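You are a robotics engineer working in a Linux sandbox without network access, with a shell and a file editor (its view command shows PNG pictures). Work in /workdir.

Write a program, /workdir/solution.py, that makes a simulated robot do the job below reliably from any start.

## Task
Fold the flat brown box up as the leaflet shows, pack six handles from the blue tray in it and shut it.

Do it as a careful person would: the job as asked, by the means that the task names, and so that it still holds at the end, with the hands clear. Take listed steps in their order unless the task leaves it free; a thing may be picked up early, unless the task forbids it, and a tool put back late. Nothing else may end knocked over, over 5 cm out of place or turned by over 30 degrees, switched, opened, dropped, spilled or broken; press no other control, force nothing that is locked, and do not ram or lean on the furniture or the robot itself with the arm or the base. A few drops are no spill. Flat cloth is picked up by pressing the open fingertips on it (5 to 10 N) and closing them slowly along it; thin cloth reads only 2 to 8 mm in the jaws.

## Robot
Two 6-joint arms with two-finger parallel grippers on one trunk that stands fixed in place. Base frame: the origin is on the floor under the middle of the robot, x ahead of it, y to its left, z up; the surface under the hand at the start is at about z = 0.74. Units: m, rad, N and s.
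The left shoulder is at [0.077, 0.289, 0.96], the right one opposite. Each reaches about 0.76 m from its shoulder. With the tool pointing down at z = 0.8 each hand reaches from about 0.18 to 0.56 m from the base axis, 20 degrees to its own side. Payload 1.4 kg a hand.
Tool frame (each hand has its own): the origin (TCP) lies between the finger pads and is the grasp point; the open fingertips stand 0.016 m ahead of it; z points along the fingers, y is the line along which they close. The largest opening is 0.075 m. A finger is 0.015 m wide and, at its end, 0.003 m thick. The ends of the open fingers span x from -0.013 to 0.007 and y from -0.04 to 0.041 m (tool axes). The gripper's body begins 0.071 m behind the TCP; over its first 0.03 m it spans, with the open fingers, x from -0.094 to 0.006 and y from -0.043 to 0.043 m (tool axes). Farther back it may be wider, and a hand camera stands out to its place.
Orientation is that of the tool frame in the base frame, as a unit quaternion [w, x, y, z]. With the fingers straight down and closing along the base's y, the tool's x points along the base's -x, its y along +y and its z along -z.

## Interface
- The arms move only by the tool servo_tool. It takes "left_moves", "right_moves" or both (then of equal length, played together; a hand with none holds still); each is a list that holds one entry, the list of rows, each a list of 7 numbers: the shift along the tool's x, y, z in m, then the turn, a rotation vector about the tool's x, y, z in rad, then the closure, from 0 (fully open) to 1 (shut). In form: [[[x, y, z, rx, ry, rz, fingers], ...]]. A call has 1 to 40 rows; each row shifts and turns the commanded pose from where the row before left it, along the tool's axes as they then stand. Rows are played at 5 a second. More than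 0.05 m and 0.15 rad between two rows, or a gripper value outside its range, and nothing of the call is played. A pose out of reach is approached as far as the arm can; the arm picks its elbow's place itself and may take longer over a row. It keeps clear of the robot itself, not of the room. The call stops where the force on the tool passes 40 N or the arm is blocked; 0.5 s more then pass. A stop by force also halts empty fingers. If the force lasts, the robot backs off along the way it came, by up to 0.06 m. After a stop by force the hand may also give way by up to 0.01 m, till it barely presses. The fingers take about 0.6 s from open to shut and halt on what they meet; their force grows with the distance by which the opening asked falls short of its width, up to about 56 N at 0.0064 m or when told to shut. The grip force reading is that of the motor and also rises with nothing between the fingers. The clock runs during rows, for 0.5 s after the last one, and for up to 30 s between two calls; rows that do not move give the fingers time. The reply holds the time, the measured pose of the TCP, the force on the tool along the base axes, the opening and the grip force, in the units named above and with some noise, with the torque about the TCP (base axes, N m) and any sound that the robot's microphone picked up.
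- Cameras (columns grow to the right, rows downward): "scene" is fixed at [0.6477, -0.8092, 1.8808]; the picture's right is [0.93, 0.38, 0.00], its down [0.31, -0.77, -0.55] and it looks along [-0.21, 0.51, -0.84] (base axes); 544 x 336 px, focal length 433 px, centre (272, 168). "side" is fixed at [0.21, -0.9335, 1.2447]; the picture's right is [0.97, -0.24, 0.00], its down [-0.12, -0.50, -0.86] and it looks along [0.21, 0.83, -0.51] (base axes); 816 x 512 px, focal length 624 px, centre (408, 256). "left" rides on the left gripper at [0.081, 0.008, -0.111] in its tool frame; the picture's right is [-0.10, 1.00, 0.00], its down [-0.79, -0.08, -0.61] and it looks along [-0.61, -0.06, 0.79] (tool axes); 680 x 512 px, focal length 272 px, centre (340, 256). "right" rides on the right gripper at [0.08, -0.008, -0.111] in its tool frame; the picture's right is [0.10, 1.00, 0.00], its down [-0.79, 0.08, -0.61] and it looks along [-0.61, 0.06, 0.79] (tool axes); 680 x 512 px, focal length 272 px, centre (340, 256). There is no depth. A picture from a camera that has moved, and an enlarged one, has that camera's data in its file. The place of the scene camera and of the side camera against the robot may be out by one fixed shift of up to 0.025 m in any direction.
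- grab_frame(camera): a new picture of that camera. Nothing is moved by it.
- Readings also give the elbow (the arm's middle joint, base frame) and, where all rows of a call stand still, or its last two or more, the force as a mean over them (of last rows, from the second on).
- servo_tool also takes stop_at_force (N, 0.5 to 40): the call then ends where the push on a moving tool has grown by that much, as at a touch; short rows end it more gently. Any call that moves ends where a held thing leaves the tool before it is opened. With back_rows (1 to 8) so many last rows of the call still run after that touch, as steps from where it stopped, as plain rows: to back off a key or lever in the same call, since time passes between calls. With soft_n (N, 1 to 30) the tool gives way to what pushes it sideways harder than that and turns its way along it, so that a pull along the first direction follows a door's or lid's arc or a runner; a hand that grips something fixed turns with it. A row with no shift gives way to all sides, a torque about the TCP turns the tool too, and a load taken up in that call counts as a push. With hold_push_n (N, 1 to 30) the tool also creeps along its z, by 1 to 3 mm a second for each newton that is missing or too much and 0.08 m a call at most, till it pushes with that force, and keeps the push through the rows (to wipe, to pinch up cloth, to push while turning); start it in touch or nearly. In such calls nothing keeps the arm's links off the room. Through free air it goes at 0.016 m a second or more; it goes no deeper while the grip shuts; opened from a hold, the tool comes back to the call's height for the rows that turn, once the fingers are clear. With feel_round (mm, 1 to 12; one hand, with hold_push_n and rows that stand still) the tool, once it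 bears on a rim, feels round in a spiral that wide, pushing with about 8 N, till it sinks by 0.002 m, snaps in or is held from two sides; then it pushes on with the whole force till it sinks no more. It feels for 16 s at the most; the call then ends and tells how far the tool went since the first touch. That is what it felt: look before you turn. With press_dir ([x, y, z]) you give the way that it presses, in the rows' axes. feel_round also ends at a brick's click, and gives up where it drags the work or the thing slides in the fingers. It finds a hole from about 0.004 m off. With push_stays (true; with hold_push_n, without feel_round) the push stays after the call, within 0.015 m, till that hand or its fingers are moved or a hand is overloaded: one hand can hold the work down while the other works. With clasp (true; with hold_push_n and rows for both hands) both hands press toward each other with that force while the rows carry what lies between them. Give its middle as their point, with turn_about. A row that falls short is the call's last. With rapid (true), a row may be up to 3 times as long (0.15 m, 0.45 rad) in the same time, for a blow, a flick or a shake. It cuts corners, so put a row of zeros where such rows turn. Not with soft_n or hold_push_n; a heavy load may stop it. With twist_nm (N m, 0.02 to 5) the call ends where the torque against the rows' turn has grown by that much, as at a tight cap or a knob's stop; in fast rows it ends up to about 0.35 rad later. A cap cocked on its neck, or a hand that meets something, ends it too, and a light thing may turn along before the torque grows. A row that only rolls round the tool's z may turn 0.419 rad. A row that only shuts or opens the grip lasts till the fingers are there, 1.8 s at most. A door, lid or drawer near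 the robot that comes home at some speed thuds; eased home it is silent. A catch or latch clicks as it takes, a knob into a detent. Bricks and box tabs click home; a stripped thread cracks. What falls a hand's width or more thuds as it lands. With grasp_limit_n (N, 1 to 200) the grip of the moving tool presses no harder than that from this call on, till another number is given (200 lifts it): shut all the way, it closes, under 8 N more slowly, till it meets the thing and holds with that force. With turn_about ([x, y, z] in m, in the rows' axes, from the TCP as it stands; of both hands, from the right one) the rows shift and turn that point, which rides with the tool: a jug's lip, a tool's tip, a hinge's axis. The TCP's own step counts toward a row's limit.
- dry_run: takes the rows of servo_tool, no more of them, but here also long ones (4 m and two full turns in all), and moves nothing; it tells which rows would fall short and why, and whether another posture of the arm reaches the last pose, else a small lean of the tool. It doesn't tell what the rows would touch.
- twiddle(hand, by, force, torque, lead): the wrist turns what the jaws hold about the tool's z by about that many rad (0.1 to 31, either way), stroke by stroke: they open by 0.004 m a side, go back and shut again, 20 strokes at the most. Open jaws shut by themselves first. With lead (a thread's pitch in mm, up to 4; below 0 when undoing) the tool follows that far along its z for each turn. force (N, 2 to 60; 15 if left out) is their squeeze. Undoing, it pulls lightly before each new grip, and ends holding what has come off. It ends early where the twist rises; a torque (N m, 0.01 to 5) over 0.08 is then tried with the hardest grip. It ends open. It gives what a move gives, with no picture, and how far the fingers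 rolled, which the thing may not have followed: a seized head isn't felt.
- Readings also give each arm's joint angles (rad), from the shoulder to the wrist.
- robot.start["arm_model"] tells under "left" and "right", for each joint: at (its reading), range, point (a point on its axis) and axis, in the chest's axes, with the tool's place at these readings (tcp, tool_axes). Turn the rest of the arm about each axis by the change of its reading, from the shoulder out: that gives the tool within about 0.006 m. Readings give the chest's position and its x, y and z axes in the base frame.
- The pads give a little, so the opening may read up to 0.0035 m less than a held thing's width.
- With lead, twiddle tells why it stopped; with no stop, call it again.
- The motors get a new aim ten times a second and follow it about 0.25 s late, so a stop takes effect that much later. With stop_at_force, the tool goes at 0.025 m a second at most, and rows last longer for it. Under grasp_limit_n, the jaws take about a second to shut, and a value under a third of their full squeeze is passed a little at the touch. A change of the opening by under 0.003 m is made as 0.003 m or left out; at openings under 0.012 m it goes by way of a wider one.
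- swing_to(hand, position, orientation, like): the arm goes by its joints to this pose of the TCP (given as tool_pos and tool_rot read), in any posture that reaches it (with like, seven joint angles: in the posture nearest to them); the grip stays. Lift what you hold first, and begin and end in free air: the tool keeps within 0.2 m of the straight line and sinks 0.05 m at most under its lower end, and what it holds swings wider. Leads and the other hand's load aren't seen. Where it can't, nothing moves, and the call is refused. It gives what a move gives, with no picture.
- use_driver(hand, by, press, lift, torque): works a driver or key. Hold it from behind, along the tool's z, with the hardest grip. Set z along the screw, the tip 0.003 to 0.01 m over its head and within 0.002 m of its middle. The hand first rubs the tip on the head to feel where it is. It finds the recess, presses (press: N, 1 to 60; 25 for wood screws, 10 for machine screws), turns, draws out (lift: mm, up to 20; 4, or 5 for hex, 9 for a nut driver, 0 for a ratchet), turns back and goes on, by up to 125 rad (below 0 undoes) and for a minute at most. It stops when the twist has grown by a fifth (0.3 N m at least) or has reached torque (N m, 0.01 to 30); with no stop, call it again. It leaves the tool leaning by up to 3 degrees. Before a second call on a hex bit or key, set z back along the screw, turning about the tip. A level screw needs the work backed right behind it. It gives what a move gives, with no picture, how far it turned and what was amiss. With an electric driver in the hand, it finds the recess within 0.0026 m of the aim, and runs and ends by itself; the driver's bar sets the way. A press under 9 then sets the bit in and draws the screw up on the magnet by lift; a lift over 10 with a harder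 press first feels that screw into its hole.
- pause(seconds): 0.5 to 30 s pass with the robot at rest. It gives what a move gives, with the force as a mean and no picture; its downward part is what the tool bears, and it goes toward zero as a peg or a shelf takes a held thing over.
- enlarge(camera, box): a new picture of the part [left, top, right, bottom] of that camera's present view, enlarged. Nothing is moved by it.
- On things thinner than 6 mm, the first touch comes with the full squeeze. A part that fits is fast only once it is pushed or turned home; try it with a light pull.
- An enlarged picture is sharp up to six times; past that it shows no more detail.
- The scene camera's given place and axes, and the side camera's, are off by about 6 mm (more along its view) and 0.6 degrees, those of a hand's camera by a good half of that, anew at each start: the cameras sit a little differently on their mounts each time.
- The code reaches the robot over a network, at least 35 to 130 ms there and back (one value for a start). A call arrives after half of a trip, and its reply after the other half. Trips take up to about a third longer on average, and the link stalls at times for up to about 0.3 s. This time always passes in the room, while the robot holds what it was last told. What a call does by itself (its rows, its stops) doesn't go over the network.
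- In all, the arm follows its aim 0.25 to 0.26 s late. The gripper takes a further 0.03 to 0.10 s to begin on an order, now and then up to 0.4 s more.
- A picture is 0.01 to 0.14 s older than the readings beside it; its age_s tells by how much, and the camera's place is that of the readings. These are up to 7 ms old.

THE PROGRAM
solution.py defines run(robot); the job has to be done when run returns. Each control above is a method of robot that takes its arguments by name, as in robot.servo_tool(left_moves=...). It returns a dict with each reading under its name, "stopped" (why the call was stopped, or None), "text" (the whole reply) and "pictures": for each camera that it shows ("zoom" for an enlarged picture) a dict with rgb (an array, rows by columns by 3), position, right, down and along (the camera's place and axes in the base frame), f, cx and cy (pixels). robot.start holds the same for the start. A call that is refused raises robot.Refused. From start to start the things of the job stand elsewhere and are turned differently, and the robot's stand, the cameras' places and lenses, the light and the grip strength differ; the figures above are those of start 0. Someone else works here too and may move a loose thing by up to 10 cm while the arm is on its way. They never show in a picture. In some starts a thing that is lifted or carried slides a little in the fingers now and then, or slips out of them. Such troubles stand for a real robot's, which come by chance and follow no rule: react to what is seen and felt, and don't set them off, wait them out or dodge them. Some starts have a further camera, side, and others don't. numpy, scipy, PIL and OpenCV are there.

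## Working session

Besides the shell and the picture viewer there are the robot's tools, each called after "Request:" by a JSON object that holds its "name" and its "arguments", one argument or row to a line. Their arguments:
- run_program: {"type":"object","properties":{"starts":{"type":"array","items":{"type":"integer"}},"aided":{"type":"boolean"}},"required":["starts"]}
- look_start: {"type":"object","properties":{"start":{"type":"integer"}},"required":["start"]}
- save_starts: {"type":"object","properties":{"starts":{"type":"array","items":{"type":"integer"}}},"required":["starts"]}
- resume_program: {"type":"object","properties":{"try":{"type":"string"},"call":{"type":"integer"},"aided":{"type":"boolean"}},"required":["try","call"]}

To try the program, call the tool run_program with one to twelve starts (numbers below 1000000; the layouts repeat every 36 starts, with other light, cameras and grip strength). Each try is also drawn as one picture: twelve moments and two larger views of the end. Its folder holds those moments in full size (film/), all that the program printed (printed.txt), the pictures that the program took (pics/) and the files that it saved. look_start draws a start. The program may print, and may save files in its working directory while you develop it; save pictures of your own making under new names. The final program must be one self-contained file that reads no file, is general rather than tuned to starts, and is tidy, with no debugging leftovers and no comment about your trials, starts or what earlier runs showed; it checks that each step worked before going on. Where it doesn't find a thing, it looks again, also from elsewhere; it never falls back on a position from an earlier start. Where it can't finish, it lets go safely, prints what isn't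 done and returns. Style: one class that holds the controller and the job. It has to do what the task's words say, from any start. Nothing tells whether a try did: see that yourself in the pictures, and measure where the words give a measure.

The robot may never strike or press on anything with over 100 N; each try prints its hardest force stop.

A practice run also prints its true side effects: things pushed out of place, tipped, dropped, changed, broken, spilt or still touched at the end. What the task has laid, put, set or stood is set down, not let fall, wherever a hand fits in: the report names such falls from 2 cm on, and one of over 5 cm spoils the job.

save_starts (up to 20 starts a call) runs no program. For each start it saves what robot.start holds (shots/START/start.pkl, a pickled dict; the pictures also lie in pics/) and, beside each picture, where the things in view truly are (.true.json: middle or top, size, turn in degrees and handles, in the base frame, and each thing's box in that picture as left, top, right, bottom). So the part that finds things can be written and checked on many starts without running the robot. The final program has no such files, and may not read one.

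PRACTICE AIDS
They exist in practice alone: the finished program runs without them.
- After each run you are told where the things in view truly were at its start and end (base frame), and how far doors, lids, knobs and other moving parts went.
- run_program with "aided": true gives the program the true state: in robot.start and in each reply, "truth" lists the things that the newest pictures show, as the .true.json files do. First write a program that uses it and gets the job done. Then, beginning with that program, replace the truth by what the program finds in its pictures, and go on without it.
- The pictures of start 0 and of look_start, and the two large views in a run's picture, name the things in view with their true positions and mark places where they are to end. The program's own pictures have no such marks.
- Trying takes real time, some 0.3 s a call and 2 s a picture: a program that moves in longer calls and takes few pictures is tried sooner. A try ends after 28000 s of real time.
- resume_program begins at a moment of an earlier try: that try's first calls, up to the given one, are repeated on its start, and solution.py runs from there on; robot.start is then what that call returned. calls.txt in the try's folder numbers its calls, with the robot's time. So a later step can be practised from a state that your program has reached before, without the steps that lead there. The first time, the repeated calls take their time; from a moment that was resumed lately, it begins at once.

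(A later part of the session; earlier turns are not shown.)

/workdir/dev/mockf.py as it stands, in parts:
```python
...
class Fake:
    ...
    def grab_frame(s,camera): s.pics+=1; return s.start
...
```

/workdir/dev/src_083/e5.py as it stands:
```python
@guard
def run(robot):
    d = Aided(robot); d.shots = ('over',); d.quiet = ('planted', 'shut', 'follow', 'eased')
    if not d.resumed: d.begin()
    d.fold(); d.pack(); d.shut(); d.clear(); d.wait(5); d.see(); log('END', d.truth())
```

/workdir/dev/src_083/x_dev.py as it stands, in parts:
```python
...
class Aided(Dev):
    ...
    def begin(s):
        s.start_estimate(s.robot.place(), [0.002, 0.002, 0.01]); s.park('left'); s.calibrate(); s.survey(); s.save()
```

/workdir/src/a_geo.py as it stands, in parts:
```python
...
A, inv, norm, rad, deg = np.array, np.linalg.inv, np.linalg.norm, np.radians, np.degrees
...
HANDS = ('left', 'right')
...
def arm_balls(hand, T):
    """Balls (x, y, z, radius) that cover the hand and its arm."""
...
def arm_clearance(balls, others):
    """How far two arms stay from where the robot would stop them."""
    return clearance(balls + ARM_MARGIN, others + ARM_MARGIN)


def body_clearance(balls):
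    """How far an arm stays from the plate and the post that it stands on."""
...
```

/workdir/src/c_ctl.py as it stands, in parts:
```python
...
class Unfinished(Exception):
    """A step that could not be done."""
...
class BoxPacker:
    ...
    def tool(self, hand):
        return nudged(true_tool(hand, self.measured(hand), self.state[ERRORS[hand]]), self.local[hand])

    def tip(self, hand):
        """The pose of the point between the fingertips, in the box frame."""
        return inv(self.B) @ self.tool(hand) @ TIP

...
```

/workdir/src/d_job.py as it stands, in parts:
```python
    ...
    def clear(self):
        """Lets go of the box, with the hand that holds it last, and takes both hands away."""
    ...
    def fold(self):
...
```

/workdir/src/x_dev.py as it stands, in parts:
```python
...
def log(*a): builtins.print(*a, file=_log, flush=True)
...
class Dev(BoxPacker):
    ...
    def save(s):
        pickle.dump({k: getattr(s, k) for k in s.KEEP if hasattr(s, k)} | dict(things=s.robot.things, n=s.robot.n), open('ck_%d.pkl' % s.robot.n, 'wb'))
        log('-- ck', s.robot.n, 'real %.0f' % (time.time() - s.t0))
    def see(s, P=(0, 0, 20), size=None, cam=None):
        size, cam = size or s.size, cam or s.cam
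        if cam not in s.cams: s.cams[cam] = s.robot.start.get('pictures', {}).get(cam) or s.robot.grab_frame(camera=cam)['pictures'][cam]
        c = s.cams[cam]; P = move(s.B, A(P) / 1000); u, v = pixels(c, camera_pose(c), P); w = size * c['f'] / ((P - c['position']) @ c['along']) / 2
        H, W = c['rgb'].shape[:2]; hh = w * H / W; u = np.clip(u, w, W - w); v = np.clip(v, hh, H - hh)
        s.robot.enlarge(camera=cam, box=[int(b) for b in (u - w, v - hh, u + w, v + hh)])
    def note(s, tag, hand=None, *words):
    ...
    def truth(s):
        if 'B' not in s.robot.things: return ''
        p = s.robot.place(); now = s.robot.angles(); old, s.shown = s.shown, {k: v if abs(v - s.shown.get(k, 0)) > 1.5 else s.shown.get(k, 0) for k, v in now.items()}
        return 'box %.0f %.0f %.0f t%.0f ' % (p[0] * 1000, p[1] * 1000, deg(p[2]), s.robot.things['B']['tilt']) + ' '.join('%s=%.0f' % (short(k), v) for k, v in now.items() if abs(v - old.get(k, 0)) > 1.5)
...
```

```bash
cd /workdir; cat dev/pl.py; cat dev/mont.py; cat src/b.sh; cat dev/strip.py | head -60; nproc
```

```text
import glob,re,json,sys
d='runs/'+sys.argv[1]
ps=sorted(glob.glob(d+'/pics/*.json'),key=lambda p:int(re.search(r'pics/(\d+)',p)[1]))
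g=[l.split() for l in open(d+'/calls.txt') if 'grab' in l]; pa=[int(l.split()[0]) for l in open(d+'/calls.txt') if 'pause' in l]
ps=[p for p in ps if not p.split('/')[-1].startswith('000')]
out=[]
for p,c in zip(ps,g):
    j=json.load(open(p)); n=p.split('/')[-1][:-5]
    while pa and pa[0]<int(c[0]): out.append('P'); pa.pop(0)
    out.append('%s%s#%s:%.0f'%(n.split('_')[0],n.split('_')[1][0],c[0],(j['position'][2]-.74)*100))
print(' '.join(out))
import sys,glob
from PIL import Image, ImageDraw
# mont.py cols width files...
cols=int(sys.argv[1]); w=int(sys.argv[2]); fs=sys.argv[3:]
ims=[Image.open(f).convert('RGB') for f in fs]
ims=[im.resize((w,int(im.size[1]*w/im.size[0])),Image.LANCZOS) for im in ims]
H=max(i.size[1] for i in ims); rows=(len(ims)+cols-1)//cols
o=Image.new('RGB',(w*cols,H*rows))
for i,im in enumerate(ims):
    ImageDraw.Draw(im).text((3,3),fs[i].split('/')[-1],fill=(255,255,0)); o.paste(im,((i%cols)*w,(i//cols)*H))
o.save('/tmp/m.png')
#!/bin/bash
cd /workdir/src; cat a_geo.py b_vis.py c_ctl.py d_job.py "$@" > ../solution.py; python3 -m py_compile ../solution.py
import re,ast,sys
s=''.join(open('/workdir/src/'+f).read() for f in ('a_geo.py','b_vis.py','c_ctl.py','d_job.py'))
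def sub(a,b):
    global s
    assert s.count(a)==1,(s.count(a),a); s=s.replace(a,b)
sub("        free, across = max(ways, key=lambda way: way[0])\n        if free < 0.004:\n            self.note('tight', None, hand, round(free * 1000))\n        self.go(hand, *across, target",
    "        self.go(hand, *max(ways, key=lambda way: way[0])[1], target")
sub("                    self.note('lost', None, 'while clearing')\n","                    pass\n")
sub("        self.best = best\n        for reach, choice in zip((first, second), best[1:]):\n","")
sub("    def note(self, *words):\n        pass\n\n","")
sub("balls, room, free, share))","balls, room, free))"); sub("'worth option balls room free share'","'worth option balls room free'")
sub("                self.note('lost', None, trouble)\n","                print('Letting go and looking again: %s.' % trouble)\n")
s=re.sub(r"(?m)^ +self\.note\(.*\n","",s)
s+='''

def run(robot):
    BoxPacker(robot).work()
'''
assert 'note' not in s
sys.path.insert(0,'/workdir/dev'); from wrap import wrap; s=wrap(s); open(sys.argv[1] if len(sys.argv)>1 else '/workdir/solution.py','w').write(s)
L=s.split('\n'); print(len(L),'lines;',[sum(len(l)>n for l in L) for n in (120,125,130,140)])
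tree=ast.parse(s); names=re.findall(r'\w+',s)
import collections; c=collections.Counter(names)
for n in ast.walk(tree):
    if isinstance(n,(ast.FunctionDef,ast.ClassDef)) and c[n.name]<2 and n.name not in('run','__init__'): print('unused def',n.name)
    if isinstance(n,ast.FunctionDef):
        st={x.id for x in ast.walk(n) if isinstance(x,ast.Name) and isinstance(x.ctx,ast.Store)}|{a.arg for a in n.args.args}
        ld={x.id for x in ast.walk(n) if isinstance(x,ast.Name) and isinstance(x.ctx,ast.Load)}
        if st-ld-{'_','self'}: print('unused in',n.name,st-ld-{'_','self'})
for n in tree.body:
    if isinstance(n,ast.Assign):
        for x in ast.walk(n):
            if isinstance(x,ast.Name) and isinstance(x.ctx,ast.Store) and c[x.id]<2: print('unused const',x.id)
for a in set(re.findall(r'self\.(\w+)',s)):
    if c[a]<2: print('attr',a)
2
```

```bash
cd /workdir; python3 dev/pl.py 118_start25; awk 'NR>=300 && NR<=460 {printf "%s:%s%s ", $1,$2,substr($4,1,1)}' runs/118_start25/calls.txt; echo; grep -n "def fold_ear" -A4 src/d_job.py; grep -n "def choose_both" -A18 src/c_ctl.py
```

```text
003r#3:31 006r#5:26 008r#7:22 011r#9:24 015l#12:23 017l#14:18 021r#17:29 023r#19:33 026r#21:29 028l#23:31 032r#26:17 041r#33:18 046l#36:16 051r#40:13 057r#45:12 P 074r#59:18 077r#61:29 079r#63:33 081r#65:29 084l#67:31 088r#70:21 099r#80:20 102r#82:17 109r#88:18 111r#90:17 118r#96:18 122l#99:14 127r#103:19 132r#108:18 P 147r#121:24 151l#124:18 155r#128:20 P 171r#142:21 175l#145:18 179r#149:18 P 193r#161:19 197l#164:16 203r#170:20 P 217r#182:19 220l#185:15 225r#190:18 P 242r#205:16 244r#207:29 246r#209:33 248r#211:29 250l#213:31 254r#216:20 259l#221:14 277l#238:20 280r#241:29 283r#243:33 285r#245:29 287l#247:31 290r#250:21 302r#261:20 304r#263:17 309l#268:16 353r#310:30 356l#313:28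 360r#316:29 362r#318:32 364r#320:29 366l#322:31 369r#325:17 376l#332:18 411l#365:17 414r#368:29 416r#370:33 418r#372:29 420l#374:31 423r#377:17 426l#379:16 P 463r#415:30 466l#418:28 471l#422:14 477r#428:27 P 491r#441:24 494l#444:15 500r#450:28 P 514r#463:28 517l#466:13 523r#472:30 P 537r#485:30 540l#488:17 546r#494:27 P 561r#508:28 563r#510:28 566l#513:30 568l#515:14 579l#525:13 588r#534:28 591l#537:12 599l#545:14 607r#553:28 611l#556:14 619l#564:13 628r#573:28 631l#576:17 641l#586:16 647r#591:28 650l#594:31 652l#596:17 660l#604:16 668r#612:27 671l#615:20 681l#624:18 688r#631:28 691l#634:17 699l#642:15 707r#650:28 711l#653:17 736l#678:18 773r#714:30 776l#717:29
300:572.0s 301:572.8s 302:573.6s 303:574.6s 304:576.0s 305:576.7s 306:577.5s 307:579.1s 308:582.8s 309:586.8s 310:586.8g 311:591.0s 312:596.2s 313:596.3g 314:622.7s 315:624.7s 316:624.8g 317:627.4s 318:627.5g 319:629.6s 320:629.7g 321:632.4s 322:632.4g 323:635.2s 324:640.1s 325:640.1g 326:643.1s 327:644.1s 328:645.1s 329:646.7s 330:647.6s 331:651.1s 332:651.1g 333:654.0s 334:655.2s 335:656.8s 336:657.7s 337:658.7s 338:659.7s 339:660.8s 340:661.8s 341:663.1s 342:664.1s 343:665.1s 344:666.1s 345:667.1s 346:668.5s 347:672.5s 348:673.6s 349:674.6s 350:675.6s 351:676.6s 352:677.8s 353:679.4s 354:680.7s 355:682.3s 356:683.9s 357:685.5s 358:686.9s 359:688.5s 360:690.0s 361:691.6s 362:692.8s 363:694.0s 364:695.4s 365:695.5g 366:704.1s 367:706.0s 368:706.1g 369:708.8s 370:708.9g 371:711.0s 372:711.1g 373:713.8s 374:713.9g 375:716.6s 376:722.0s 377:722.0g 378:729.0s 379:729.0g 380:731.9s 381:732.9s 382:734.5s 383:735.5s 384:737.1s 385:738.1s 386:739.5s 387:740.5s 388:741.7s 389:743.1s 390:744.3s 391:745.3s 392:746.2s 393:747.4s 394:748.4s 395:749.4s 396:750.4s 397:751.4s 398:752.4s 399:753.4s 400:754.3s 401:755.3s 402:756.3s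 403:757.3s 404:758.3s 405:759.3s 406:760.3s 407:761.3s 408:764.9p 409:767.5s 410:768.7s 411:769.6s 412:771.0s 413:775.5s 414:781.4s 415:781.4g 416:785.6s 417:790.8s 418:790.9g 419:810.8s 420:813.6s 421:821.5s 422:821.5g 423:824.3s 424:825.3s 425:826.3s 426:828.7s 427:829.8s 428:829.9g 429:832.7s 430:833.7s 431:834.7s 432:836.3s 433:838.6s 434:842.7s 435:848.2p 436:850.9s 437:851.9s 438:853.3s 439:854.9s 440:860.9s 441:861.0g 442:868.5s 443:875.1s 444:875.2g 445:878.2s 446:879.2s 447:880.2s 448:882.7s 449:883.9s 450:884.0g 451:885.9s 452:886.9s 453:887.9s 454:889.4s 455:891.7s 456:894.5s 457:900.1p 458:902.9s 459:903.9s 460:905.3s 
274:    def fold_ear(self, name):
275-        self.arrange(WALL_STATION, [(-88, 73), (-88, -73)] if 'near' in name else [(-58, 163)])
276-        self.twist(name, *self.ear_reaches(name), **{PANELS[name]['parent']: 88})
277-
278-    def wing_reaches(self, name):
299:    def choose_both(self, first, second, cost=lambda one, two: 0):
300-        """The best options for two hands that work together and have to keep clear of each other."""
301-        pairs = [(one.worth + two.worth - cost(one.option, two.option), one, two)
302-                 for one, two in itertools.product(self.rate(first, 0.4), self.rate(second, 0.4))]
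303-        best = (-np.inf,)
304-        for worth, one, two in sorted(pairs, key=lambda pair: -pair[0]):
305-            if worth > best[0]:
306-                free = arm_clearance(one.balls, two.balls)
307-                best = max(best, (worth + min(free - 0.025, 0) * 10 + min(free - 0.01, 0) * 20, one, two, free), key=lambda pair: pair[0])
308-        self.best = best
309-        for reach, choice in zip((first, second), best[1:]):
310-            self.note('choose', reach.hand, choice.option, 'room %.2f free %.0f apart %.0f share %.2f' % (choice.room, choice.free * 1000, best[3] * 1000, choice.share))
311-        self.chosen = [(first.hand, best[1].option), (second.hand, best[2].option)]
312-        return best[1].option, best[2].option
313-
314-    def arrange(self, station, bearing=(), swept=(), reaches=(), slack=0.025):
315-        """Brings the box as near to a station as the table and the things on it allow, unless it is about there.
316-
317-        The points in bearing will be pressed on, those in swept must be free for a finger (mm),
```

```bash
cd /workdir; export OMP_NUM_THREADS=1; DO='d.begin()
up=lambda n,a: lambda: d.angles[n]>a
for n in ("near side","far side"): d.repeat("",12,up(n,77),[n],d.fold_side,n)
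for n in EARS:
    d.repeat("",5,up(n,84),PANELS[n]["chain"],d.fold_ear,n)
' ; export DO; (timeout 500 python3 dev/mock.py "range(0,16)" "far front" > /tmp/ear_a.txt 2>&1 &  timeout 500 python3 dev/mock.py "range(16,32)" "far front" > /tmp/ear_b.txt 2>&1; wait); cat /tmp/ear_a.txt /tmp/ear_b.txt | cut -c1-170 | grep -v "calls\|fold_side" | head -150
```

```text
0 [ 385. -231.    0.]
   fold_ear far front ear right (((108.5, 111), 1, 0), 0, 157) room 0.17 free -3 apart 25 share 1.00
   fold_ear far front ear left ((-55, 160), (-25, 25), 90) room 1.08 free 10 apart 25 share 1.00
1 [ 520. -174.   -9.]
   fold_ear far front ear arrange [ 420. -190.    4.] [ 440. -190.    2.]
   fold_ear far front ear right ('near side', 0, 1, 0) room 0.83 free 16
   fold_ear far front ear right (((108.5, 111), 1, 0), 0, 157) room 0.16 free -3 apart 26 share 1.00
   fold_ear far front ear left ((-35, 163), (-25, 25), 225) room 0.57 free 4 apart 26 share 0.98
   fold_ear near back ear arrange [ 440. -190.    2.] [ 470. -190.    4.]
2 [ 499. -175.  -13.]
   fold_ear far front ear arrange [ 420. -200.    4.] [ 440. -200.    2.]
   fold_ear far front ear right ('near side', 0, 1, 0) room 0.83 free 16
   fold_ear far front ear right (((108.5, 111), 1, 0), 0, 157) room 0.18 free -3 apart 26 share 1.00
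   fold_ear far front ear left ((-35, 163), (-25, 25), 225) room 0.55 free -3 apart 26 share 0.97
   fold_ear near back ear arrange [ 440. -200.    2.] [ 470. -200.    4.]
3 [ 418. -295.    0.]
   fold_ear far front ear right (((108.5, 111), 1, 0), 0, 157) room 0.30 free -3 apart 26 share 1.00
   fold_ear far front ear left ((-55, 160), (-25, 25), 90) room 1.14 free 8 apart 26 share 1.00
4 [368. -62. -18.]
   fold_ear far front ear right (((108.5, 111), 1, 0), 0, 157) room 0.14 free -3 apart 35 share 1.00
   fold_ear far front ear left ((-55, 160), (-15, 32), 225) room 0.49 free 22 apart 35 share 1.00
5 [ 430. -170.    0.]
   fold_ear far front ear right (((108.5, 111), 1, 0), 0, 157) room 0.14 free -3 apart 24 share 1.00
   fold_ear far front ear left ((-55, 160), (-25, 25), 90) room 0.93 free 8 apart 24 share 1.00
6 [ 475. -174.   19.]
   fold_ear far front ear arrange [ 390. -190.    4.] [ 400. -190.    4.]
   fold_ear far front ear right ('far side', 0, 1, 0) room 0.37 free 16
   fold_ear far front ear right (((108.5, 111), 1, 0), 0, 157) room 0.15 free -3 apart 26 share 1.00
   fold_ear far front ear left ((-35, 163), (-15, 32), 225) room 0.55 free 22 apart 26 share 1.00
   fold_ear near back ear arrange [ 400. -190.    4.] [ 420. -190.    2.]
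7 [ 405. -168.   13.]
   fold_ear far front ear right (((108.5, 111), 1, 0), 0, 157) room 0.14 free -3 apart 24 share 1.00
   fold_ear far front ear left ((-55, 160), (-25, 25), 90) room 0.93 free 8 apart 24 share 1.00
8 [ 441. -203.  -14.]
   fold_ear far front ear right (((108.5, 111), 1, 0), 0, 157) room 0.18 free -3 apart 24 share 1.00
   fold_ear far front ear left ((-55, 160), (-25, 25), 90) room 1.02 free 8 apart 24 share 1.00
9 [ 412. -144.  -23.]
   fold_ear far front ear right (((108.5, 111), 1, 0), 0, 157) room 0.14 free -3 apart 35 share 1.00
   fold_ear far front ear left ((-55, 160), (-15, 32), 225) room 0.49 free 16 apart 35 share 1.00
10 [ 405. -232.   -9.]
   fold_ear far front ear right (((108.5, 111), 1, 0), 0, 157) room 0.27 free -3 apart 26 share 1.00
   fold_ear far front ear left ((-55, 160), (-25, 25), 90) room 1.20 free 8 apart 26 share 1.00
11 [ 354. -103.    3.]
   fold_ear far front ear right (((108.5, 111), 1, 0), 15, 157) room 0.37 free -3 apart 31 share 1.00
   fold_ear far front ear left ((-55, 160), (-15, 32), 225) room 0.42 free 8 apart 31 share 1.00
12 [395. -96.   4.]
   fold_ear far front ear right (((108.5, 111), 1, 0), 0, 157) room 0.14 free -3 apart 35 share 1.00
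   fold_ear far front ear left ((-55, 160), (-15, 32), 225) room 0.49 free 14 apart 35 share 1.00
13 [ 506. -150.  -13.]
   fold_ear far front ear arrange [ 420. -190.    4.] [ 440. -190.    2.]
   fold_ear far front ear right ('near side', 0, 1, 0) room 0.83 free 16
   fold_ear far front ear right (((108.5, 111), 1, 0), 0, 157) room 0.16 free -3 apart 26 share 1.00
   fold_ear far front ear left ((-35, 163), (-25, 25), 225) room 0.57 free 9 apart 26 share 0.98
   fold_ear near back ear arrange [ 440. -190.    2.] [ 470. -190.    4.]
14 [ 506. -101.   -3.]
   fold_ear far front ear arrange [ 420. -190.    4.] [ 440. -190.    2.]
   fold_ear far front ear right ('near side', 0, 1, 0) room 0.83 free 16
   fold_ear far front ear right (((108.5, 111), 1, 0), 0, 157) room 0.16 free -3 apart 26 share 1.00
   fold_ear far front ear left ((-35, 163), (-15, 32), 225) room 0.66 free 22 apart 26 share 1.00
   fold_ear near back ear arrange [ 440. -190.    2.] [ 470. -190.    4.]
15 [ 403. -123.    8.]
   fold_ear far front ear right (((108.5, 111), 1, 0), 0, 157) room 0.14 free -3 apart 35 share 1.00
   fold_ear far front ear left ((-55, 160), (-15, 32), 225) room 0.49 free 7 apart 35 share 1.00
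16 [ 447. -228.  -13.]
   fold_ear far front ear right (((108.5, 111), 1, 0), 0, 157) room 0.14 free -3 apart 24 share 1.00
   fold_ear far front ear left ((-55, 160), (-25, 25), 90) room 0.93 free 8 apart 24 share 1.00
17 [ 473. -205.    3.]
   fold_ear far front ear arrange [ 390. -190.    4.] [ 400. -190.    4.]
   fold_ear far front ear right ('far side', 0, 1, 0) room 0.37 free 16
   fold_ear far front ear right (((108.5, 111), 1, 0), 0, 157) room 0.15 free -3 apart 26 share 1.00
   fold_ear far front ear left ((-35, 163), (-15, 32), 225) room 0.55 free 22 apart 26 share 1.00
   fold_ear near back ear arrange [ 400. -190.    4.] [ 420. -190.    2.]
18 [ 377. -239.    3.]
   fold_ear far front ear right (((108.5, 111), 1, 0), 15, 157) room 0.37 free -3 apart 27 share 1.00
   fold_ear far front ear left ((-55, 160), (-25, 25), 90) room 0.90 free 8 apart 27 share 1.00
19 [ 409. -238.   22.]
   fold_ear far front ear right (((108.5, 111), 1, 0), 0, 157) room 0.14 free -3 apart 24 share 1.00
   fold_ear far front ear left ((-55, 160), (-25, 25), 90) room 0.93 free 8 apart 24 share 1.00
20 [384. -86. -10.]
   fold_ear far front ear right (((108.5, 111), 1, 0), 0, 157) room 0.14 free -3 apart 35 share 1.00
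   fold_ear far front ear left ((-55, 160), (-15, 32), 225) room 0.49 free 22 apart 35 share 1.00
21 [ 489. -175.   -3.]
   fold_ear far front ear arrange [ 390. -190.    4.] [ 400. -190.    4.]
   fold_ear far front ear right ('far side', 0, 1, 0) room 0.37 free 16
   fold_ear far front ear right (((108.5, 111), 1, 0), 0, 157) room 0.15 free -3 apart 26 share 1.00
   fold_ear far front ear left ((-35, 163), (-15, 32), 225) room 0.55 free 22 apart 26 share 1.00
   fold_ear near back ear arrange [ 400. -190.    4.] [ 420. -190.    2.]
22 [ 370. -198.   16.]
   fold_ear far front ear right (((108.5, 111), 1, 0), 0, 157) room 0.14 free -3 apart 24 share 1.00
   fold_ear far front ear left ((-55, 160), (-25, 25), 90) room 0.93 free 8 apart 24 share 1.00
23 [ 450. -139.   -8.]
   fold_ear far front ear arrange [ 390. -190.    4.] [ 400. -190.    4.]
   fold_ear far front ear right ('far side', 0, 1, 0) room 0.37 free 16
   fold_ear far front ear right (((108.5, 111), 1, 0), 0, 157) room 0.15 free -3 apart 26 share 1.00
   fold_ear far front ear left ((-35, 163), (-25, 25), 225) room 0.46 free 9 apart 26 share 0.97
   fold_ear near back ear arrange [ 400. -190.    4.] [ 420. -190.    2.]
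24 [ 382. -224.   -6.]
   fold_ear far front ear right (((108.5, 111), 1, 0), 15, 157) room 0.34 free -3 apart 27 share 1.00
   fold_ear far front ear left ((-55, 160), (-25, 25), 90) room 1.04 free 10 apart 27 share 1.00
25 [ 447. -178.   -4.]
   fold_ear far front ear right (((108.5, 111), 1, 0), 0, 157) room 0.14 free -3 apart 24 share 1.00
   fold_ear far front ear left ((-55, 160), (-25, 25), 90) room 0.93 free 8 apart 24 share 1.00
26 [ 430. -124.  -10.]
   fold_ear far front ear right (((108.5, 111), 1, 0), 0, 157) room 0.14 free -3 apart 35 share 1.00
   fold_ear far front ear left ((-55, 160), (-15, 32), 225) room 0.49 free 12 apart 35 share 1.00
27 [ 412. -235.    5.]
   fold_ear far front ear right (((108.5, 111), 1, 0), 0, 157) room 0.14 free -3 apart 24 share 1.00
   fold_ear far front ear left ((-55, 160), (-25, 25), 90) room 0.93 free 8 apart 24 share 1.00
28 [ 483. -141.   -3.]
   fold_ear far front ear arrange [ 390. -190.    4.] [ 400. -190.    4.]
   fold_ear far front ear right ('far side', 0, 1, 0) room 0.37 free 16
   fold_ear far front ear right (((108.5, 111), 1, 0), 0, 157) room 0.15 free -3 apart 26 share 1.00
   fold_ear far front ear left ((-35, 163), (-15, 32), 225) room 0.55 free 22 apart 26 share 1.00
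   fold_ear near back ear arrange [ 400. -190.    4.] [ 420. -190.    2.]
29 [ 353. -202.   15.]
   fold_ear far front ear right (((108.5, 111), 1, 0), 0, 157) room 0.16 free -3 apart 24 share 1.00
   fold_ear far front ear left ((-55, 160), (-25, 25), 90) room 0.98 free 8 apart 24 share 1.00
30 [ 381. -170.    3.]
   fold_ear far front ear right (((108.5, 111), 1, 0), 15, 157) room 0.34 free -3 apart 27 share 1.00
   fold_ear far front ear left ((-55, 160), (-25, 25), 90) room 0.83 free 10 apart 27 share 1.00
31 [ 430. -259.  -14.]
   fold_ear far front ear right (((108.5, 111), 1, 0), 0, 157) room 0.23 free -3 apart 26 share 1.00
   fold_ear far front ear left ((-55, 160), (-25, 25), 90) room 1.11 free 8 apart 26 share 1.00
```

```bash
cd /workdir; cp -r src dev/src_118; python3 - <<'E'
import sys
sys.path.insert(0,'/workdir/dev'); from ed import *
sub('d',"[(-88, 73), (-88, -73)] if 'near' in name else [(-58, 163)])","[(-88, 73), (-88, -73)] if 'near' in name else [(-80, 160)])")
E
export OMP_NUM_THREADS=1; DO='d.begin()
up=lambda n,a: lambda: d.angles[n]>a
for n in ("near side","far side"): d.repeat("",12,up(n,77),[n],d.fold_side,n)
for n in EARS:
    d.repeat("",5,up(n,84),PANELS[n]["chain"],d.fold_ear,n)
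' ; export DO; (timeout 500 python3 dev/mock.py "[1,2,6,13,14]" "ear" > /tmp/ear_a.txt 2>&1 &  timeout 500 python3 dev/mock.py "[17,21,23,28,31]" "ear" > /tmp/ear_b.txt 2>&1; wait); cat /tmp/ear_a.txt /tmp/ear_b.txt | cut -c1-170 | grep -v "calls\|fold_side\|side'" | head -150
```

```text
1 [ 520. -174.   -9.]
   fold_ear far front ear arrange [ 420. -190.    4.] [ 460. -190.    2.]
   fold_ear far front ear right (((108.5, 111), 1, 0), 0, 157) room 0.02 free -3 apart 22 share 1.00
   fold_ear far front ear left ((-55, 160), (-15, 20), 225) room 0.59 free 6 apart 22 share 1.00
   fold_ear far back ear right (((108.5, -111), 1, 12), 0, 157) room 0.20 free 2 apart 79 share 1.00
   fold_ear far back ear left ((0, 160), (0, 12), 225) room 0.33 free 12 apart 79 share 1.00
   fold_ear near back ear arrange [ 460. -190.    2.] [ 470. -190.    4.]
   fold_ear near back ear right (((-108.5, -111), -1, 0), 0, 157) room 0.72 free 3 apart 61 share 1.00
   fold_ear near back ear left ((0, 160), (0, 12), 225) room 0.32 free 11 apart 61 share 1.00
   fold_ear near front ear right (((-108.5, 111), -1, -12), 0, 157) room 0.56 free 1 apart 24 share 1.00
   fold_ear near front ear left ((0, 160), (0, 33), 180) room 0.52 free 12 apart 24 share 1.00
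2 [ 499. -175.  -13.]
   fold_ear far front ear arrange [ 420. -200.    4.] [ 460. -200.    2.]
   fold_ear far front ear right (((108.5, 111), 1, 0), 0, 157) room 0.05 free -3 apart 23 share 1.00
   fold_ear far front ear left ((-55, 160), (-15, 20), 225) room 0.57 free -0 apart 23 share 1.00
   fold_ear far back ear right (((108.5, -111), 1, 12), 0, 157) room 0.20 free 2 apart 79 share 1.00
   fold_ear far back ear left ((0, 160), (0, 12), 225) room 0.29 free 2 apart 79 share 1.00
   fold_ear near back ear arrange [ 460. -200.    2.] [ 470. -200.    4.]
   fold_ear near back ear right (((-108.5, -111), -1, 0), 0, 157) room 0.76 free 3 apart 61 share 1.00
   fold_ear near back ear left ((0, 160), (0, 12), 225) room 0.28 free 2 apart 61 share 1.00
   fold_ear near front ear right (((-108.5, 111), -1, -12), 0, 157) room 0.59 free 1 apart 31 share 1.00
   fold_ear near front ear left ((55, 160), (-15, 32), 135) room 0.44 free 11 apart 31 share 1.00
6 [ 475. -174.   19.]
   fold_ear far front ear arrange [ 390. -190.    4.] [ 420. -190.    4.]
   fold_ear far front ear right (((108.5, 111), 1, 0), 0, 157) room 0.17 free -3 apart 35 share 1.00
   fold_ear far front ear left ((-55, 160), (-15, 32), 225) room 0.54 free 22 apart 35 share 1.00
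   fold_ear far back ear right (((108.5, -111), 1, 12), 0, 157) room 0.41 free 2 apart 59 share 1.00
   fold_ear far back ear left ((0, 160), (0, 12), 180) room 0.43 free 19 apart 59 share 1.00
   fold_ear near back ear right (((-108.5, -111), -1, 0), 0, 157) room 0.76 free 3 apart 49 share 1.00
   fold_ear near back ear left ((0, 160), (0, 12), 135) room 0.33 free 34 apart 49 share 1.00
   fold_ear near front ear right (((-108.5, 111), -1, -12), 0, 157) room 0.50 free 1 apart 30 share 1.00
   fold_ear near front ear left ((55, 160), (0, 23), 135) room 0.25 free 25 apart 30 share 1.00
13 [ 506. -150.  -13.]
   fold_ear far front ear arrange [ 420. -190.    4.] [ 460. -190.    2.]
   fold_ear far front ear right (((108.5, 111), 1, 0), 0, 157) room 0.02 free -3 apart 22 share 1.00
   fold_ear far front ear left ((-55, 160), (-15, 20), 225) room 0.59 free 6 apart 22 share 1.00
   fold_ear far back ear right (((108.5, -111), 1, 12), 0, 157) room 0.20 free 2 apart 79 share 1.00
   fold_ear far back ear left ((0, 160), (0, 12), 225) room 0.33 free 6 apart 79 share 1.00
   fold_ear near back ear arrange [ 460. -190.    2.] [ 470. -190.    4.]
   fold_ear near back ear right (((-108.5, -111), -1, 0), 0, 157) room 0.72 free 3 apart 61 share 1.00
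   fold_ear near back ear left ((0, 160), (0, 12), 225) room 0.32 free 6 apart 61 share 1.00
   fold_ear near front ear right (((-108.5, 111), -1, -12), 0, 157) room 0.56 free 1 apart 24 share 1.00
   fold_ear near front ear left ((0, 160), (0, 33), 180) room 0.52 free 8 apart 24 share 1.00
14 [ 506. -101.   -3.]
   fold_ear far front ear arrange [ 420. -190.    4.] [ 460. -190.    2.]
   fold_ear far front ear right (((108.5, 111), 1, 0), 0, 157) room 0.02 free -3 apart 35 share 1.00
   fold_ear far front ear left ((-55, 160), (-15, 32), 225) room 0.65 free 22 apart 35 share 1.00
   fold_ear far back ear right (((108.5, -111), 1, 12), 0, 157) room 0.20 free 2 apart 79 share 1.00
   fold_ear far back ear left ((0, 160), (0, 12), 225) room 0.33 free 32 apart 79 share 1.00
   fold_ear near back ear arrange [ 460. -190.    2.] [ 470. -190.    4.]
   fold_ear near back ear right (((-108.5, -111), -1, 0), 0, 157) room 0.72 free 3 apart 61 share 1.00
   fold_ear near back ear left ((0, 160), (0, 12), 225) room 0.32 free 32 apart 61 share 1.00
   fold_ear near front ear right (((-108.5, 111), -1, -12), 0, 157) room 0.56 free 1 apart 24 share 1.00
   fold_ear near front ear left ((0, 160), (0, 33), 180) room 0.52 free 30 apart 24 share 1.00
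17 [ 473. -205.    3.]
   fold_ear far front ear arrange [ 390. -190.    4.] [ 420. -190.    4.]
   fold_ear far front ear right (((108.5, 111), 1, 0), 0, 157) room 0.17 free -3 apart 35 share 1.00
   fold_ear far front ear left ((-55, 160), (-15, 32), 225) room 0.54 free 22 apart 35 share 1.00
   fold_ear far back ear right (((108.5, -111), 1, 12), 0, 157) room 0.41 free 2 apart 59 share 1.00
   fold_ear far back ear left ((0, 160), (0, 12), 180) room 0.43 free 17 apart 59 share 1.00
   fold_ear near back ear right (((-108.5, -111), -1, 0), 0, 157) room 0.76 free 3 apart 49 share 1.00
   fold_ear near back ear left ((0, 160), (0, 12), 135) room 0.33 free 34 apart 49 share 1.00
   fold_ear near front ear right (((-108.5, 111), -1, -12), 0, 157) room 0.50 free 1 apart 30 share 1.00
   fold_ear near front ear left ((55, 160), (0, 23), 135) room 0.25 free 25 apart 30 share 1.00
21 [ 489. -175.   -3.]
   fold_ear far front ear arrange [ 390. -190.    4.] [ 420. -190.    4.]
   fold_ear far front ear right (((108.5, 111), 1, 0), 0, 157) room 0.17 free -3 apart 35 share 1.00
   fold_ear far front ear left ((-55, 160), (-15, 32), 225) room 0.54 free 22 apart 35 share 1.00
   fold_ear far back ear right (((108.5, -111), 1, 12), 0, 157) room 0.41 free 2 apart 59 share 1.00
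   fold_ear far back ear left ((0, 160), (0, 12), 180) room 0.43 free 38 apart 59 share 1.00
   fold_ear near back ear right (((-108.5, -111), -1, 0), 0, 157) room 0.76 free 3 apart 49 share 1.00
   fold_ear near back ear left ((0, 160), (0, 12), 135) room 0.33 free 34 apart 49 share 1.00
   fold_ear near front ear right (((-108.5, 111), -1, -12), 0, 157) room 0.50 free 1 apart 30 share 1.00
   fold_ear near front ear left ((55, 160), (0, 23), 135) room 0.25 free 48 apart 30 share 1.00
23 [ 450. -139.   -8.]
   fold_ear far front ear arrange [ 390. -190.    4.] [ 420. -190.    4.]
   fold_ear far front ear right (((108.5, 111), 1, 0), 0, 157) room 0.17 free -3 apart 23 share 1.00
   fold_ear far front ear left ((-55, 160), (-25, 25), 90) room 1.01 free 8 apart 23 share 1.00
   fold_ear far back ear right (((108.5, -111), 1, 12), 0, 157) room 0.41 free 2 apart 59 share 1.00
   fold_ear far back ear left ((0, 160), (0, 12), 180) room 0.43 free 38 apart 59 share 1.00
   fold_ear near back ear right (((-108.5, -111), -1, 0), 0, 157) room 0.76 free 3 apart 49 share 1.00
   fold_ear near back ear left ((0, 160), (0, 12), 135) room 0.33 free 34 apart 49 share 1.00
   fold_ear near front ear right (((-108.5, 111), -1, -12), 0, 157) room 0.50 free 1 apart 30 share 1.00
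   fold_ear near front ear left ((55, 160), (0, 23), 135) room 0.25 free 38 apart 30 share 1.00
28 [ 483. -141.   -3.]
   fold_ear far front ear arrange [ 390. -190.    4.] [ 420. -190.    4.]
   fold_ear far front ear right (((108.5, 111), 1, 0), 0, 157) room 0.17 free -3 apart 35 share 1.00
   fold_ear far front ear left ((-55, 160), (-15, 32), 225) room 0.54 free 22 apart 35 share 1.00
   fold_ear far back ear right (((108.5, -111), 1, 12), 0, 157) room 0.41 free 2 apart 59 share 1.00
   fold_ear far back ear left ((0, 160), (0, 12), 180) room 0.43 free 38 apart 59 share 1.00
   fold_ear near back ear right (((-108.5, -111), -1, 0), 0, 157) room 0.76 free 3 apart 49 share 1.00
   fold_ear near back ear left ((0, 160), (0, 12), 135) room 0.33 free 34 apart 49 share 1.00
   fold_ear near front ear right (((-108.5, 111), -1, -12), 0, 157) room 0.50 free 1 apart 30 share 1.00
   fold_ear near front ear left ((55, 160), (0, 23), 135) room 0.25 free 48 apart 30 share 1.00
31 [ 430. -259.  -14.]
   fold_ear far front ear right (((108.5, 111), 1, 0), 0, 157) room 0.23 free -3 apart 26 share 1.00
   fold_ear far front ear left ((-55, 160), (-25, 25), 90) room 1.11 free 8 apart 26 share 1.00
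   fold_ear far back ear right (((108.5, -111), 1, 12), 0, 157) room 0.29 free 2 apart 54 share 1.00
   fold_ear far back ear left ((0, 160), (0, 12), 180) room 0.48 free 13 apart 54 share 1.00
   fold_ear near back ear right (((-108.5, -111), -1, 0), 0, 157) room 0.63 free 3 apart 46 share 1.00
   fold_ear near back ear left ((0, 160), (0, 12), 135) room 0.35 free 31 apart 46 share 1.00
   fold_ear near front ear right (((-108.5, 111), -1, -12), 0, 157) room 0.59 free 1 apart 32 share 1.00
   fold_ear near front ear left ((55, 160), (0, 23), 135) room 0.35 free 24 apart 32 share 1.00
```

```bash
cd /workdir; cp dev/src_118/d_job.py src/d_job.py; cat src/x_dev.py; cat src/e5.py; cat dev/resume.txt; ls src; python3 dev/strip.py /tmp/check.py; cmp /tmp/check.py solution.py && echo same
```

```text
import os, pickle, builtins, time, traceback
np.set_printoptions(precision=4, suppress=True, linewidth=200)
_log = open('log.txt', 'w')
def log(*a): builtins.print(*a, file=_log, flush=True)
TN = {'front wall':'front','wall top':'rim','inner wall':'inner','back wall':'back','lid':'lid','lid flap':'flap','left side':'far side','right side':'near side','left front ear':'far front ear','right front ear':'near front ear','left back ear':'far back ear','right back ear':'near back ear','left lid wing':'far wing','right lid wing':'near wing'}
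NT = {v: k for k, v in TN.items()}
short = lambda k: ''.join(w[0] for w in k.split()) if ' ' in k else k
class Spy:
    def __init__(s, robot): s.r = robot; s.start = robot.start; s.Refused = robot.Refused; s.things = {}; s.handles = []; s.fresh = set(); s.n = 0; s.take(robot.start)
    def take(s, r):
        for t in r.get('truth') or []: s.things[t['name'].replace('flat brown box', 'B').strip()] = t
        fresh = {t['name'].replace('flat brown box', 'B').strip() for t in r.get('truth') or []}
        if 'B lid' in fresh and 'B back wall' not in fresh and 'B' in s.things and s.things['B']['tilt'] < 2:
            p = move(inv(place_pose(s.place())), s.things['B lid']['pivot'])
            s.things['B back wall'] = dict(now=round(float(deg(np.arctan2(p[2] - 0.0012, -p[1] - 0.0765))), 1))
        if fresh: s.fresh = fresh
        if r.get('truth'): s.handles = [t for t in r['truth'] if t['name'] == 'handle']
        odd = [l for l in r.get('text','').split('\n') if not l.startswith(('left_','right_','clock','chest')) and 'joints allow' not in l and 'stops so far' not in l and l.strip()]
        if odd and 'left_tool_pos' in r and s.n: log('   NOTE', s.n, ' | '.join(odd)[:170])
        return r
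    def __getattr__(s, name):
        def call(**kw):
            r = getattr(s.r, name)(**kw); s.n += 1
            return s.take(r)
        return call
    def angles(s): return {n: s.things.get('B '+k, {}).get('now', 0.) for k, n in TN.items()}
    def place(s): b = s.things['B']; return A([b['centre'][0], b['centre'][1], rad(b['yaw'] % 360 - 180)])
def ck_time(p):
    n = re.search(r'ck_(\d+)', p).group(1)
    return [float(l.split()[1]) for l in open(os.path.dirname(p) + '/calls.txt') if l.split()[0] == n][0]
class Dev(BoxPacker):
    shots = (); quiet = (); cam = 'scene'; size = 0.35; dump = True
    def __init__(s, robot):
        spy = Spy(robot); resumed = spy.start.get('clock', 1) > 0
        if 'left_tool_pos' not in spy.start: spy.start = spy.pause(seconds=0.5)
        super().__init__(spy); s.cams = {}; s.shown = {}; s.resumed = resumed; s.t0 = time.time()
        if resumed:
            path = min(open('/workdir/dev/resume.txt').read().split(), key=lambda p: abs(ck_time(p) - spy.start['clock'])); d = pickle.load(open(path, 'rb')); spy.things = d.pop('things') | spy.things; spy.n += d.pop('n')
            for k, v in d.items(): setattr(s, k, v)
            if 'wood' not in d:
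                import glob; s.calibrated = set(HANDS)
                for p in sorted(glob.glob(os.path.dirname(path) + '/look_*.pkl'))[:5]:
                    e = pickle.load(open(p, 'rb')); s.wood.setdefault(e['hand'], wood_colour(colours(dict(rgb=cv2.imdecode(e['png'], 1)))))
    KEEP = 'wood calibrated empty askew loose clicks holder command width trim local angles mount state cover grasp extra free table_edge'.split()
    def save(s):
        pickle.dump({k: getattr(s, k) for k in s.KEEP if hasattr(s, k)} | dict(things=s.robot.things, n=s.robot.n), open('ck_%d.pkl' % s.robot.n, 'wb'))
        log('-- ck', s.robot.n, 'real %.0f' % (time.time() - s.t0))
    def see(s, P=(0, 0, 20), size=None, cam=None):
        size, cam = size or s.size, cam or s.cam
        if cam not in s.cams: s.cams[cam] = s.robot.start.get('pictures', {}).get(cam) or s.robot.grab_frame(camera=cam)['pictures'][cam]
        c = s.cams[cam]; P = move(s.B, A(P) / 1000); u, v = pixels(c, camera_pose(c), P); w = size * c['f'] / ((P - c['position']) @ c['along']) / 2
        H, W = c['rgb'].shape[:2]; hh = w * H / W; u = np.clip(u, w, W - w); v = np.clip(v, hh, H - hh)
        s.robot.enlarge(camera=cam, box=[int(b) for b in (u - w, v - hh, u + w, v + hh)])
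    def note(s, tag, hand=None, *words):
        if tag == 'save': return s.save()
        if tag == 'seen': return s.seen(*words)
        if tag == 'survey': cv2.imwrite("map_%d.png" % s.robot.n, np.uint8(np.clip(128 + s.free[::-1, ::-1] * 3000, 0, 255) * (s.free[::-1, ::-1] > 0)))
        if tag in s.quiet: return
        if tag == 'choose' or hand not in HANDS: return log('  ', tag, hand or '', *words)
        if tag in s.shots: s.see(s.tip(hand)[:3, 3] * 1000)
        T = s.tip(hand); w = s.gap(hand); e = T[:3, 1] * w / 2; p = T[:3, 3] * 1000; r = lambda v: ' '.join('%.0f' % a for a in v)
        F = s.B[:3, :3].T @ A(s.reading[hand + '_wrist_force'])
        log('%-7s' % tag, hand[0], '#%d' % s.robot.n, *words, '[%s|%s]' % (r(p - e), r(p + e)) if w > 1 else '[%s]' % r(p), 'F', r(F), 'gap %.1f g %.0f' % (w, s.reading[hand + '_grasp_force']) if w > 1 else '',
            s.truth() if tag in s.shots or tag == 'off' else '')
    def truth(s):
        if 'B' not in s.robot.things: return ''
        p = s.robot.place(); now = s.robot.angles(); old, s.shown = s.shown, {k: v if abs(v - s.shown.get(k, 0)) > 1.5 else s.shown.get(k, 0) for k, v in now.items()}
        return 'box %.0f %.0f %.0f t%.0f ' % (p[0] * 1000, p[1] * 1000, deg(p[2]), s.robot.things['B']['tilt']) + ' '.join('%s=%.0f' % (short(k), v) for k, v in now.items() if abs(v - old.get(k, 0)) > 1.5)
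    def seen(s, views, hinges, f):
        T = s.robot.angles() if 'B' in s.robot.things else None; a = f['angles']; moved = (f['state'][-3:] - s.state[-3:]) * [1000, 1000, 57.3]
        if s.dump: pickle.dump(dict(kind='seen', views=[dict({k: v[k] for k in 'position right down along f cx cy hand tool'.split()}, png=cv2.imencode('.png', v['rgb'])[1], gap=v['gap']) for v in views], hinges=hinges,
                    mount=s.mount, wood=s.wood, state=s.state, cover=s.cover, angles=s.angles, things=s.robot.things, fresh=s.robot.fresh, handles=s.robot.handles, result={k: f[k] for k in 'state angles share good'.split()}), open('see_%04d.pkl' % s.robot.n, 'wb'))
        e = (f['state'][-3:] - s.robot.place()) * [1000, 1000, 57.3] if T else np.zeros(3); old, s.err = getattr(s, 'err', e), e
        wrong = ['%s %.0f(%.0f)' % (short(k), a[k], T[k]) for k in HINGES if T and 'B ' + NT[k] in s.robot.fresh and abs(a[k] - T[k]) > 7 and k not in ('rim', 'inner')]
        if wrong or f['share'] < 0.6 or f['good'] < 45 or norm(moved[:2]) > 12 or norm((e - old)[:2]) > 5 or abs(e[2]) > 2.5 or len(views) > 1:
            log('   seen #%d' % s.robot.n, views[-1]['hand'][0], 'sh %.2f good %.0f' % (f['share'], f['good']), 'moved %.0f %.0f %.0f' % tuple(moved), 'err %.0f %.0f %.1f' % tuple(e), *wrong, '|', *['%s %.0f' % (short(k), a[k]) for k in hinges])
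    def picture(s, hand): return dict(super().picture(hand), gap=s.gap(hand) / 1000)
def guard(f):
    def run(robot):
        try: f(robot)
        except Unfinished as e: log('UNFINISHED', e)
        except Exception: log(traceback.format_exc())
    return run
@guard
def run(robot):
    d = Dev(robot); d.quiet = ('planted', 'shut', 'follow', 'eased')
    try:
        if not d.resumed: d.begin(); d.save()
        d.fold(); d.pack(); d.shut()
    finally:
        d.clear(); d.wait(3); d.see(); log('END', d.truth())
/workdir/runs/115_start43/ck_630.pkl
a_geo.py
b.sh
b_vis.py
c_ctl.py
d_job.py
e1.py
e10.py
e11.py
e12.py
e13.py
e14.py
e15.py
e16.py
e17.py
e18.py
e2.py
e2_front.py
e3.py
e4.py
e5.py
e6.py
e7.py
e8.py
e9.py
x_dev.py
1902 lines; [0, 0, 0, 0]
same
```

```bash
cd /workdir; ls runs/118_start31/pics | sed -n 1,400p | grep -v json | tr '\n' ' ' | cut -c1-900; python3 dev/mont.py 3 600 runs/118_start31/pics/{154_right,158_left,173_right,182_left,187_right,205_right}.png
```

```text
000_left.png 000_right.png 000_scene.png 000_side.png 003_right.png 006_right.png 008_right.png 011_right.png 015_left.png 017_left.png 021_right.png 023_right.png 026_right.png 028_left.png 032_right.png 040_right.png 045_left.png 051_right.png 058_right.png 076_right.png 078_right.png 081_right.png 083_right.png 085_left.png 089_right.png 101_right.png 104_right.png 112_right.png 114_right.png 122_right.png 126_left.png 133_right.png 139_right.png 154_right.png 158_left.png 173_right.png 177_left.png 182_left.png 187_right.png 205_right.png 208_left.png 212_right.png 214_right.png 216_right.png 218_left.png 221_right.png 233_right.png 237_left.png 243_right.png 257_right.png 261_left.png 267_right.png 281_right.png 284_left.png 290_right.png 305_right.png 308_left.png 314_right.png 329_right.png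 332_right.png 334_right.png 336_right.png 338_left.png 341_right.png 348_left.png 367_left.
```

```bash
cd /workdir; grep -n "def twist\b" -A36 src/d_job.py | cut -c1-200; grep -n "def lock_front" -A36 src/d_job.py | cut -c1-200; cat dev/logs.sh; ls runs/115_start43 | head -20; grep -h -A14 "squeeze\|upright" runs/115_start4*/log.txt | head -40
```

```text
239:    def twist(self, name, twisting, pinning, **held):
240-        """The left hand holds the box down, while the right one pinches a tab and turns it past where it is to rest."""
241-        (grasp, lead, end), spot = self.choose_both(twisting, pinning)
242-        start = self.angles[name] + lead
243-        at = lambda angle, **angles: self.pinch(name, grasp, angle, **angles)
244-        before = lambda back: pose(at(self.angles[name])[:3, 3], at(start)[:3, :3]) @ pose(mm(0, 0, -back))
245-        self.park('left')
246-        self.approach('right', before(50), 36)
247-        self.pin(pinning, spot)
248-        self.look('right')
249-        self.settle('right', before(30))
250-        self.settle('right', before(0))
251-        self.grip('right', 0, grasp_limit_n=40)
252-        self.note('pinch', 'right', name)
253-        pinched, rest = self.gap('right') > 1, self.angles[name]
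254-        if pinched:
255-            bent = lambda angle: {hinge: np.interp(angle, [start, start + 40], [self.angles[hinge], held[hinge]]) for hinge in held}
256-            turn = lambda a, b, step: [self.aim('right', at(angle, **bent(angle)), twisting.force) for angle in np.r_[a:b:step, b]]
257-            self.go('right', *turn(start, end, 7.5))
258-            self.wait(5)
259-            self.note('over', 'right', name)
260-            rest = max(rest, 0.64 * (end - 13))
261-            self.go('right', *turn(end, max(rest, start), -8), self.aim('right', at(max(rest, start))), rest=1)
262-        self.grip('right', 25)
263-        self.go('right', *[self.toward('right', self.tip('right') @ pose(mm(0, 0, -back))) for back in (6, 25, 45)], rest=1)
264-        self.angles[name] = rest
265-        self.unpin()
266-        self.look('right', [name])
267-        self.angles[name] = min(self.angles[name], rest if pinched else np.inf)
268-        self.note('off', 'right', name)
269-
270-    def ear_reaches(self, name):
271-        return [self.twist_reach(name, (0, 15), (157, 150), **{PANELS[name]['parent']: 88}),
272-                self.pin_reach(((0, 160), (-55, 160), (-35, 163), (55, 160), (0, 135), (-55, 135)), (0, 0, -12))]
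273-
274-    def fold_ear(self, name):
275-        self.arrange(WALL_STATION, [(-88, 73), (-88, -73)] if 'near' in name else [(-58, 163)])
376:    def lock_front(self, stance):
377-        """Squeezes the doubled front wall till its tabs stand over their slots; a slackening grip draws them in."""
378-        jaws = lambda x, z, roll, outer: self.fingers_at('front', stance, x, z, roll, (outer - x) / np.cos(rad(roll)))
379-        for x, z, roll, outer, down in SQUEEZE:
380-            self.follow('left', *jaws(x, z, roll, outer), A([0, -1, -down]), 4, grasp_limit_n=50)
381-        self.note('st', 'left')
382-        for width, height, down in ((20, 9, 14), (14, 17, 17), (14, 17, 20)):
383-            upright = jaws(-3.4, height, 0, -3.4)[0]
384-            self.go('left', self.aim('left', self.centred(upright), [0, 0, -1]), width=width, rest=2)
385-            self.grip('left', 0, rest=3, grasp_limit_n=200)
386-            self.go('left', self.aim('left', self.centred(upright), [0, 0, -down]), rest=2)
387-            self.note('st', 'left', self.clicks)
388-            for limit in (18, 12, 8):
389-                self.grip('left', 0, rest=4, grasp_limit_n=limit)
390-                self.note('st', 'left', limit, self.clicks)
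391-                if self.clicks:
392-                    break
393-            if self.clicks:
394-                break
395-        self.go('left', self.aim('left', self.tip('left')), rest=1)
396-        self.grip('left', 36 if self.clicks else 68, rest=1)
397-        self.lift_off('left', 70)
398-        self.doubt(4, 2)
399-        self.angles.update(LOCKED)
400-        self.look('left', ['front', 'rim', 'inner'])
401-        self.note('off', 'left')
402-        if not self.clicks and self.angles['front'] > 80:
403-            pinning = self.rim_reach(force=19)
404-            self.pin(pinning, self.choose(pinning))
405-            self.note('rim', 'left', self.clicks)
406-            self.unpin()
407-
408-    def centred(self, tip):
409-        """Takes the front wall to have gone along with the left hand, which was meant to be at this pose."""
410-        self.state[-3:-1] += self.B[:2, 1] * (self.tip('left')[1, 3] - tip[1, 3])
411-        return tip
412-
#!/bin/bash
# logs.sh [grep -v pattern]: logs of the newest run call
cd /workdir; N=$(ls runs | tail -1 | cut -c1-3); for r in runs/${N}_*; do echo "== $r"; grep -v "${1:-^-- ck}" $r/log.txt | cut -c1-${2:-160}; done
calls.txt
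ck_101.pkl
ck_128.pkl
ck_14.pkl
ck_150.pkl
ck_170.pkl
ck_190.pkl
ck_210.pkl
ck_24.pkl
ck_243.pkl
ck_296.pkl
ck_310.pkl
ck_33.pkl
ck_376.pkl
ck_397.pkl
ck_418.pkl
ck_439.pkl
ck_461.pkl
ck_481.pkl
ck_500.pkl
```

```bash
cd /workdir; cat > src/e19.py <<'E'
class Dev2(Dev):
    def play(s, hand, path, stride=0.04, **options):
        try:
            super().play(hand, path, stride, **options)
        except Lost as e:
            if not getattr(e, 'told', 0):
                e.told = 1
                log('   LOST', s.robot.n, hand, str(e)[:90], s.truth()); [s.note('at', h) for h in HANDS]
                log('   apart real %.0f cmd %.0f body %.0f' % tuple(1000 * v for v in (arm_clearance(*[arm_balls(h, s.tool(h)) for h in HANDS]), arm_clearance(*[arm_balls(h, s.command[h]) for h in HANDS]), body_clearance(arm_balls(hand, s.command[hand])))))
                s.see(s.tip('left')[:3, 3] * 1000 + [0, 0, 80], 0.5); s.robot.grab_frame(camera='left')
            raise
        F = norm(s.reading['left_wrist_force']), norm(s.reading['right_wrist_force'])
        if max(F) > 26: log('   force #%d l %.0f r %.0f' % (s.robot.n, *F))
    def raise_lid(s): raise Unfinished('enough')
@guard
def run(robot):
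    d = Dev2(robot); d.quiet = ('planted', 'shut', 'follow', 'eased')
    try:
        if not d.resumed: d.begin(); d.save()
        d.fold()
    finally:
        d.clear(); d.see(); log('END', d.truth())
E
bash src/b.sh x_dev.py e19.py
```

```text
(no output)
```

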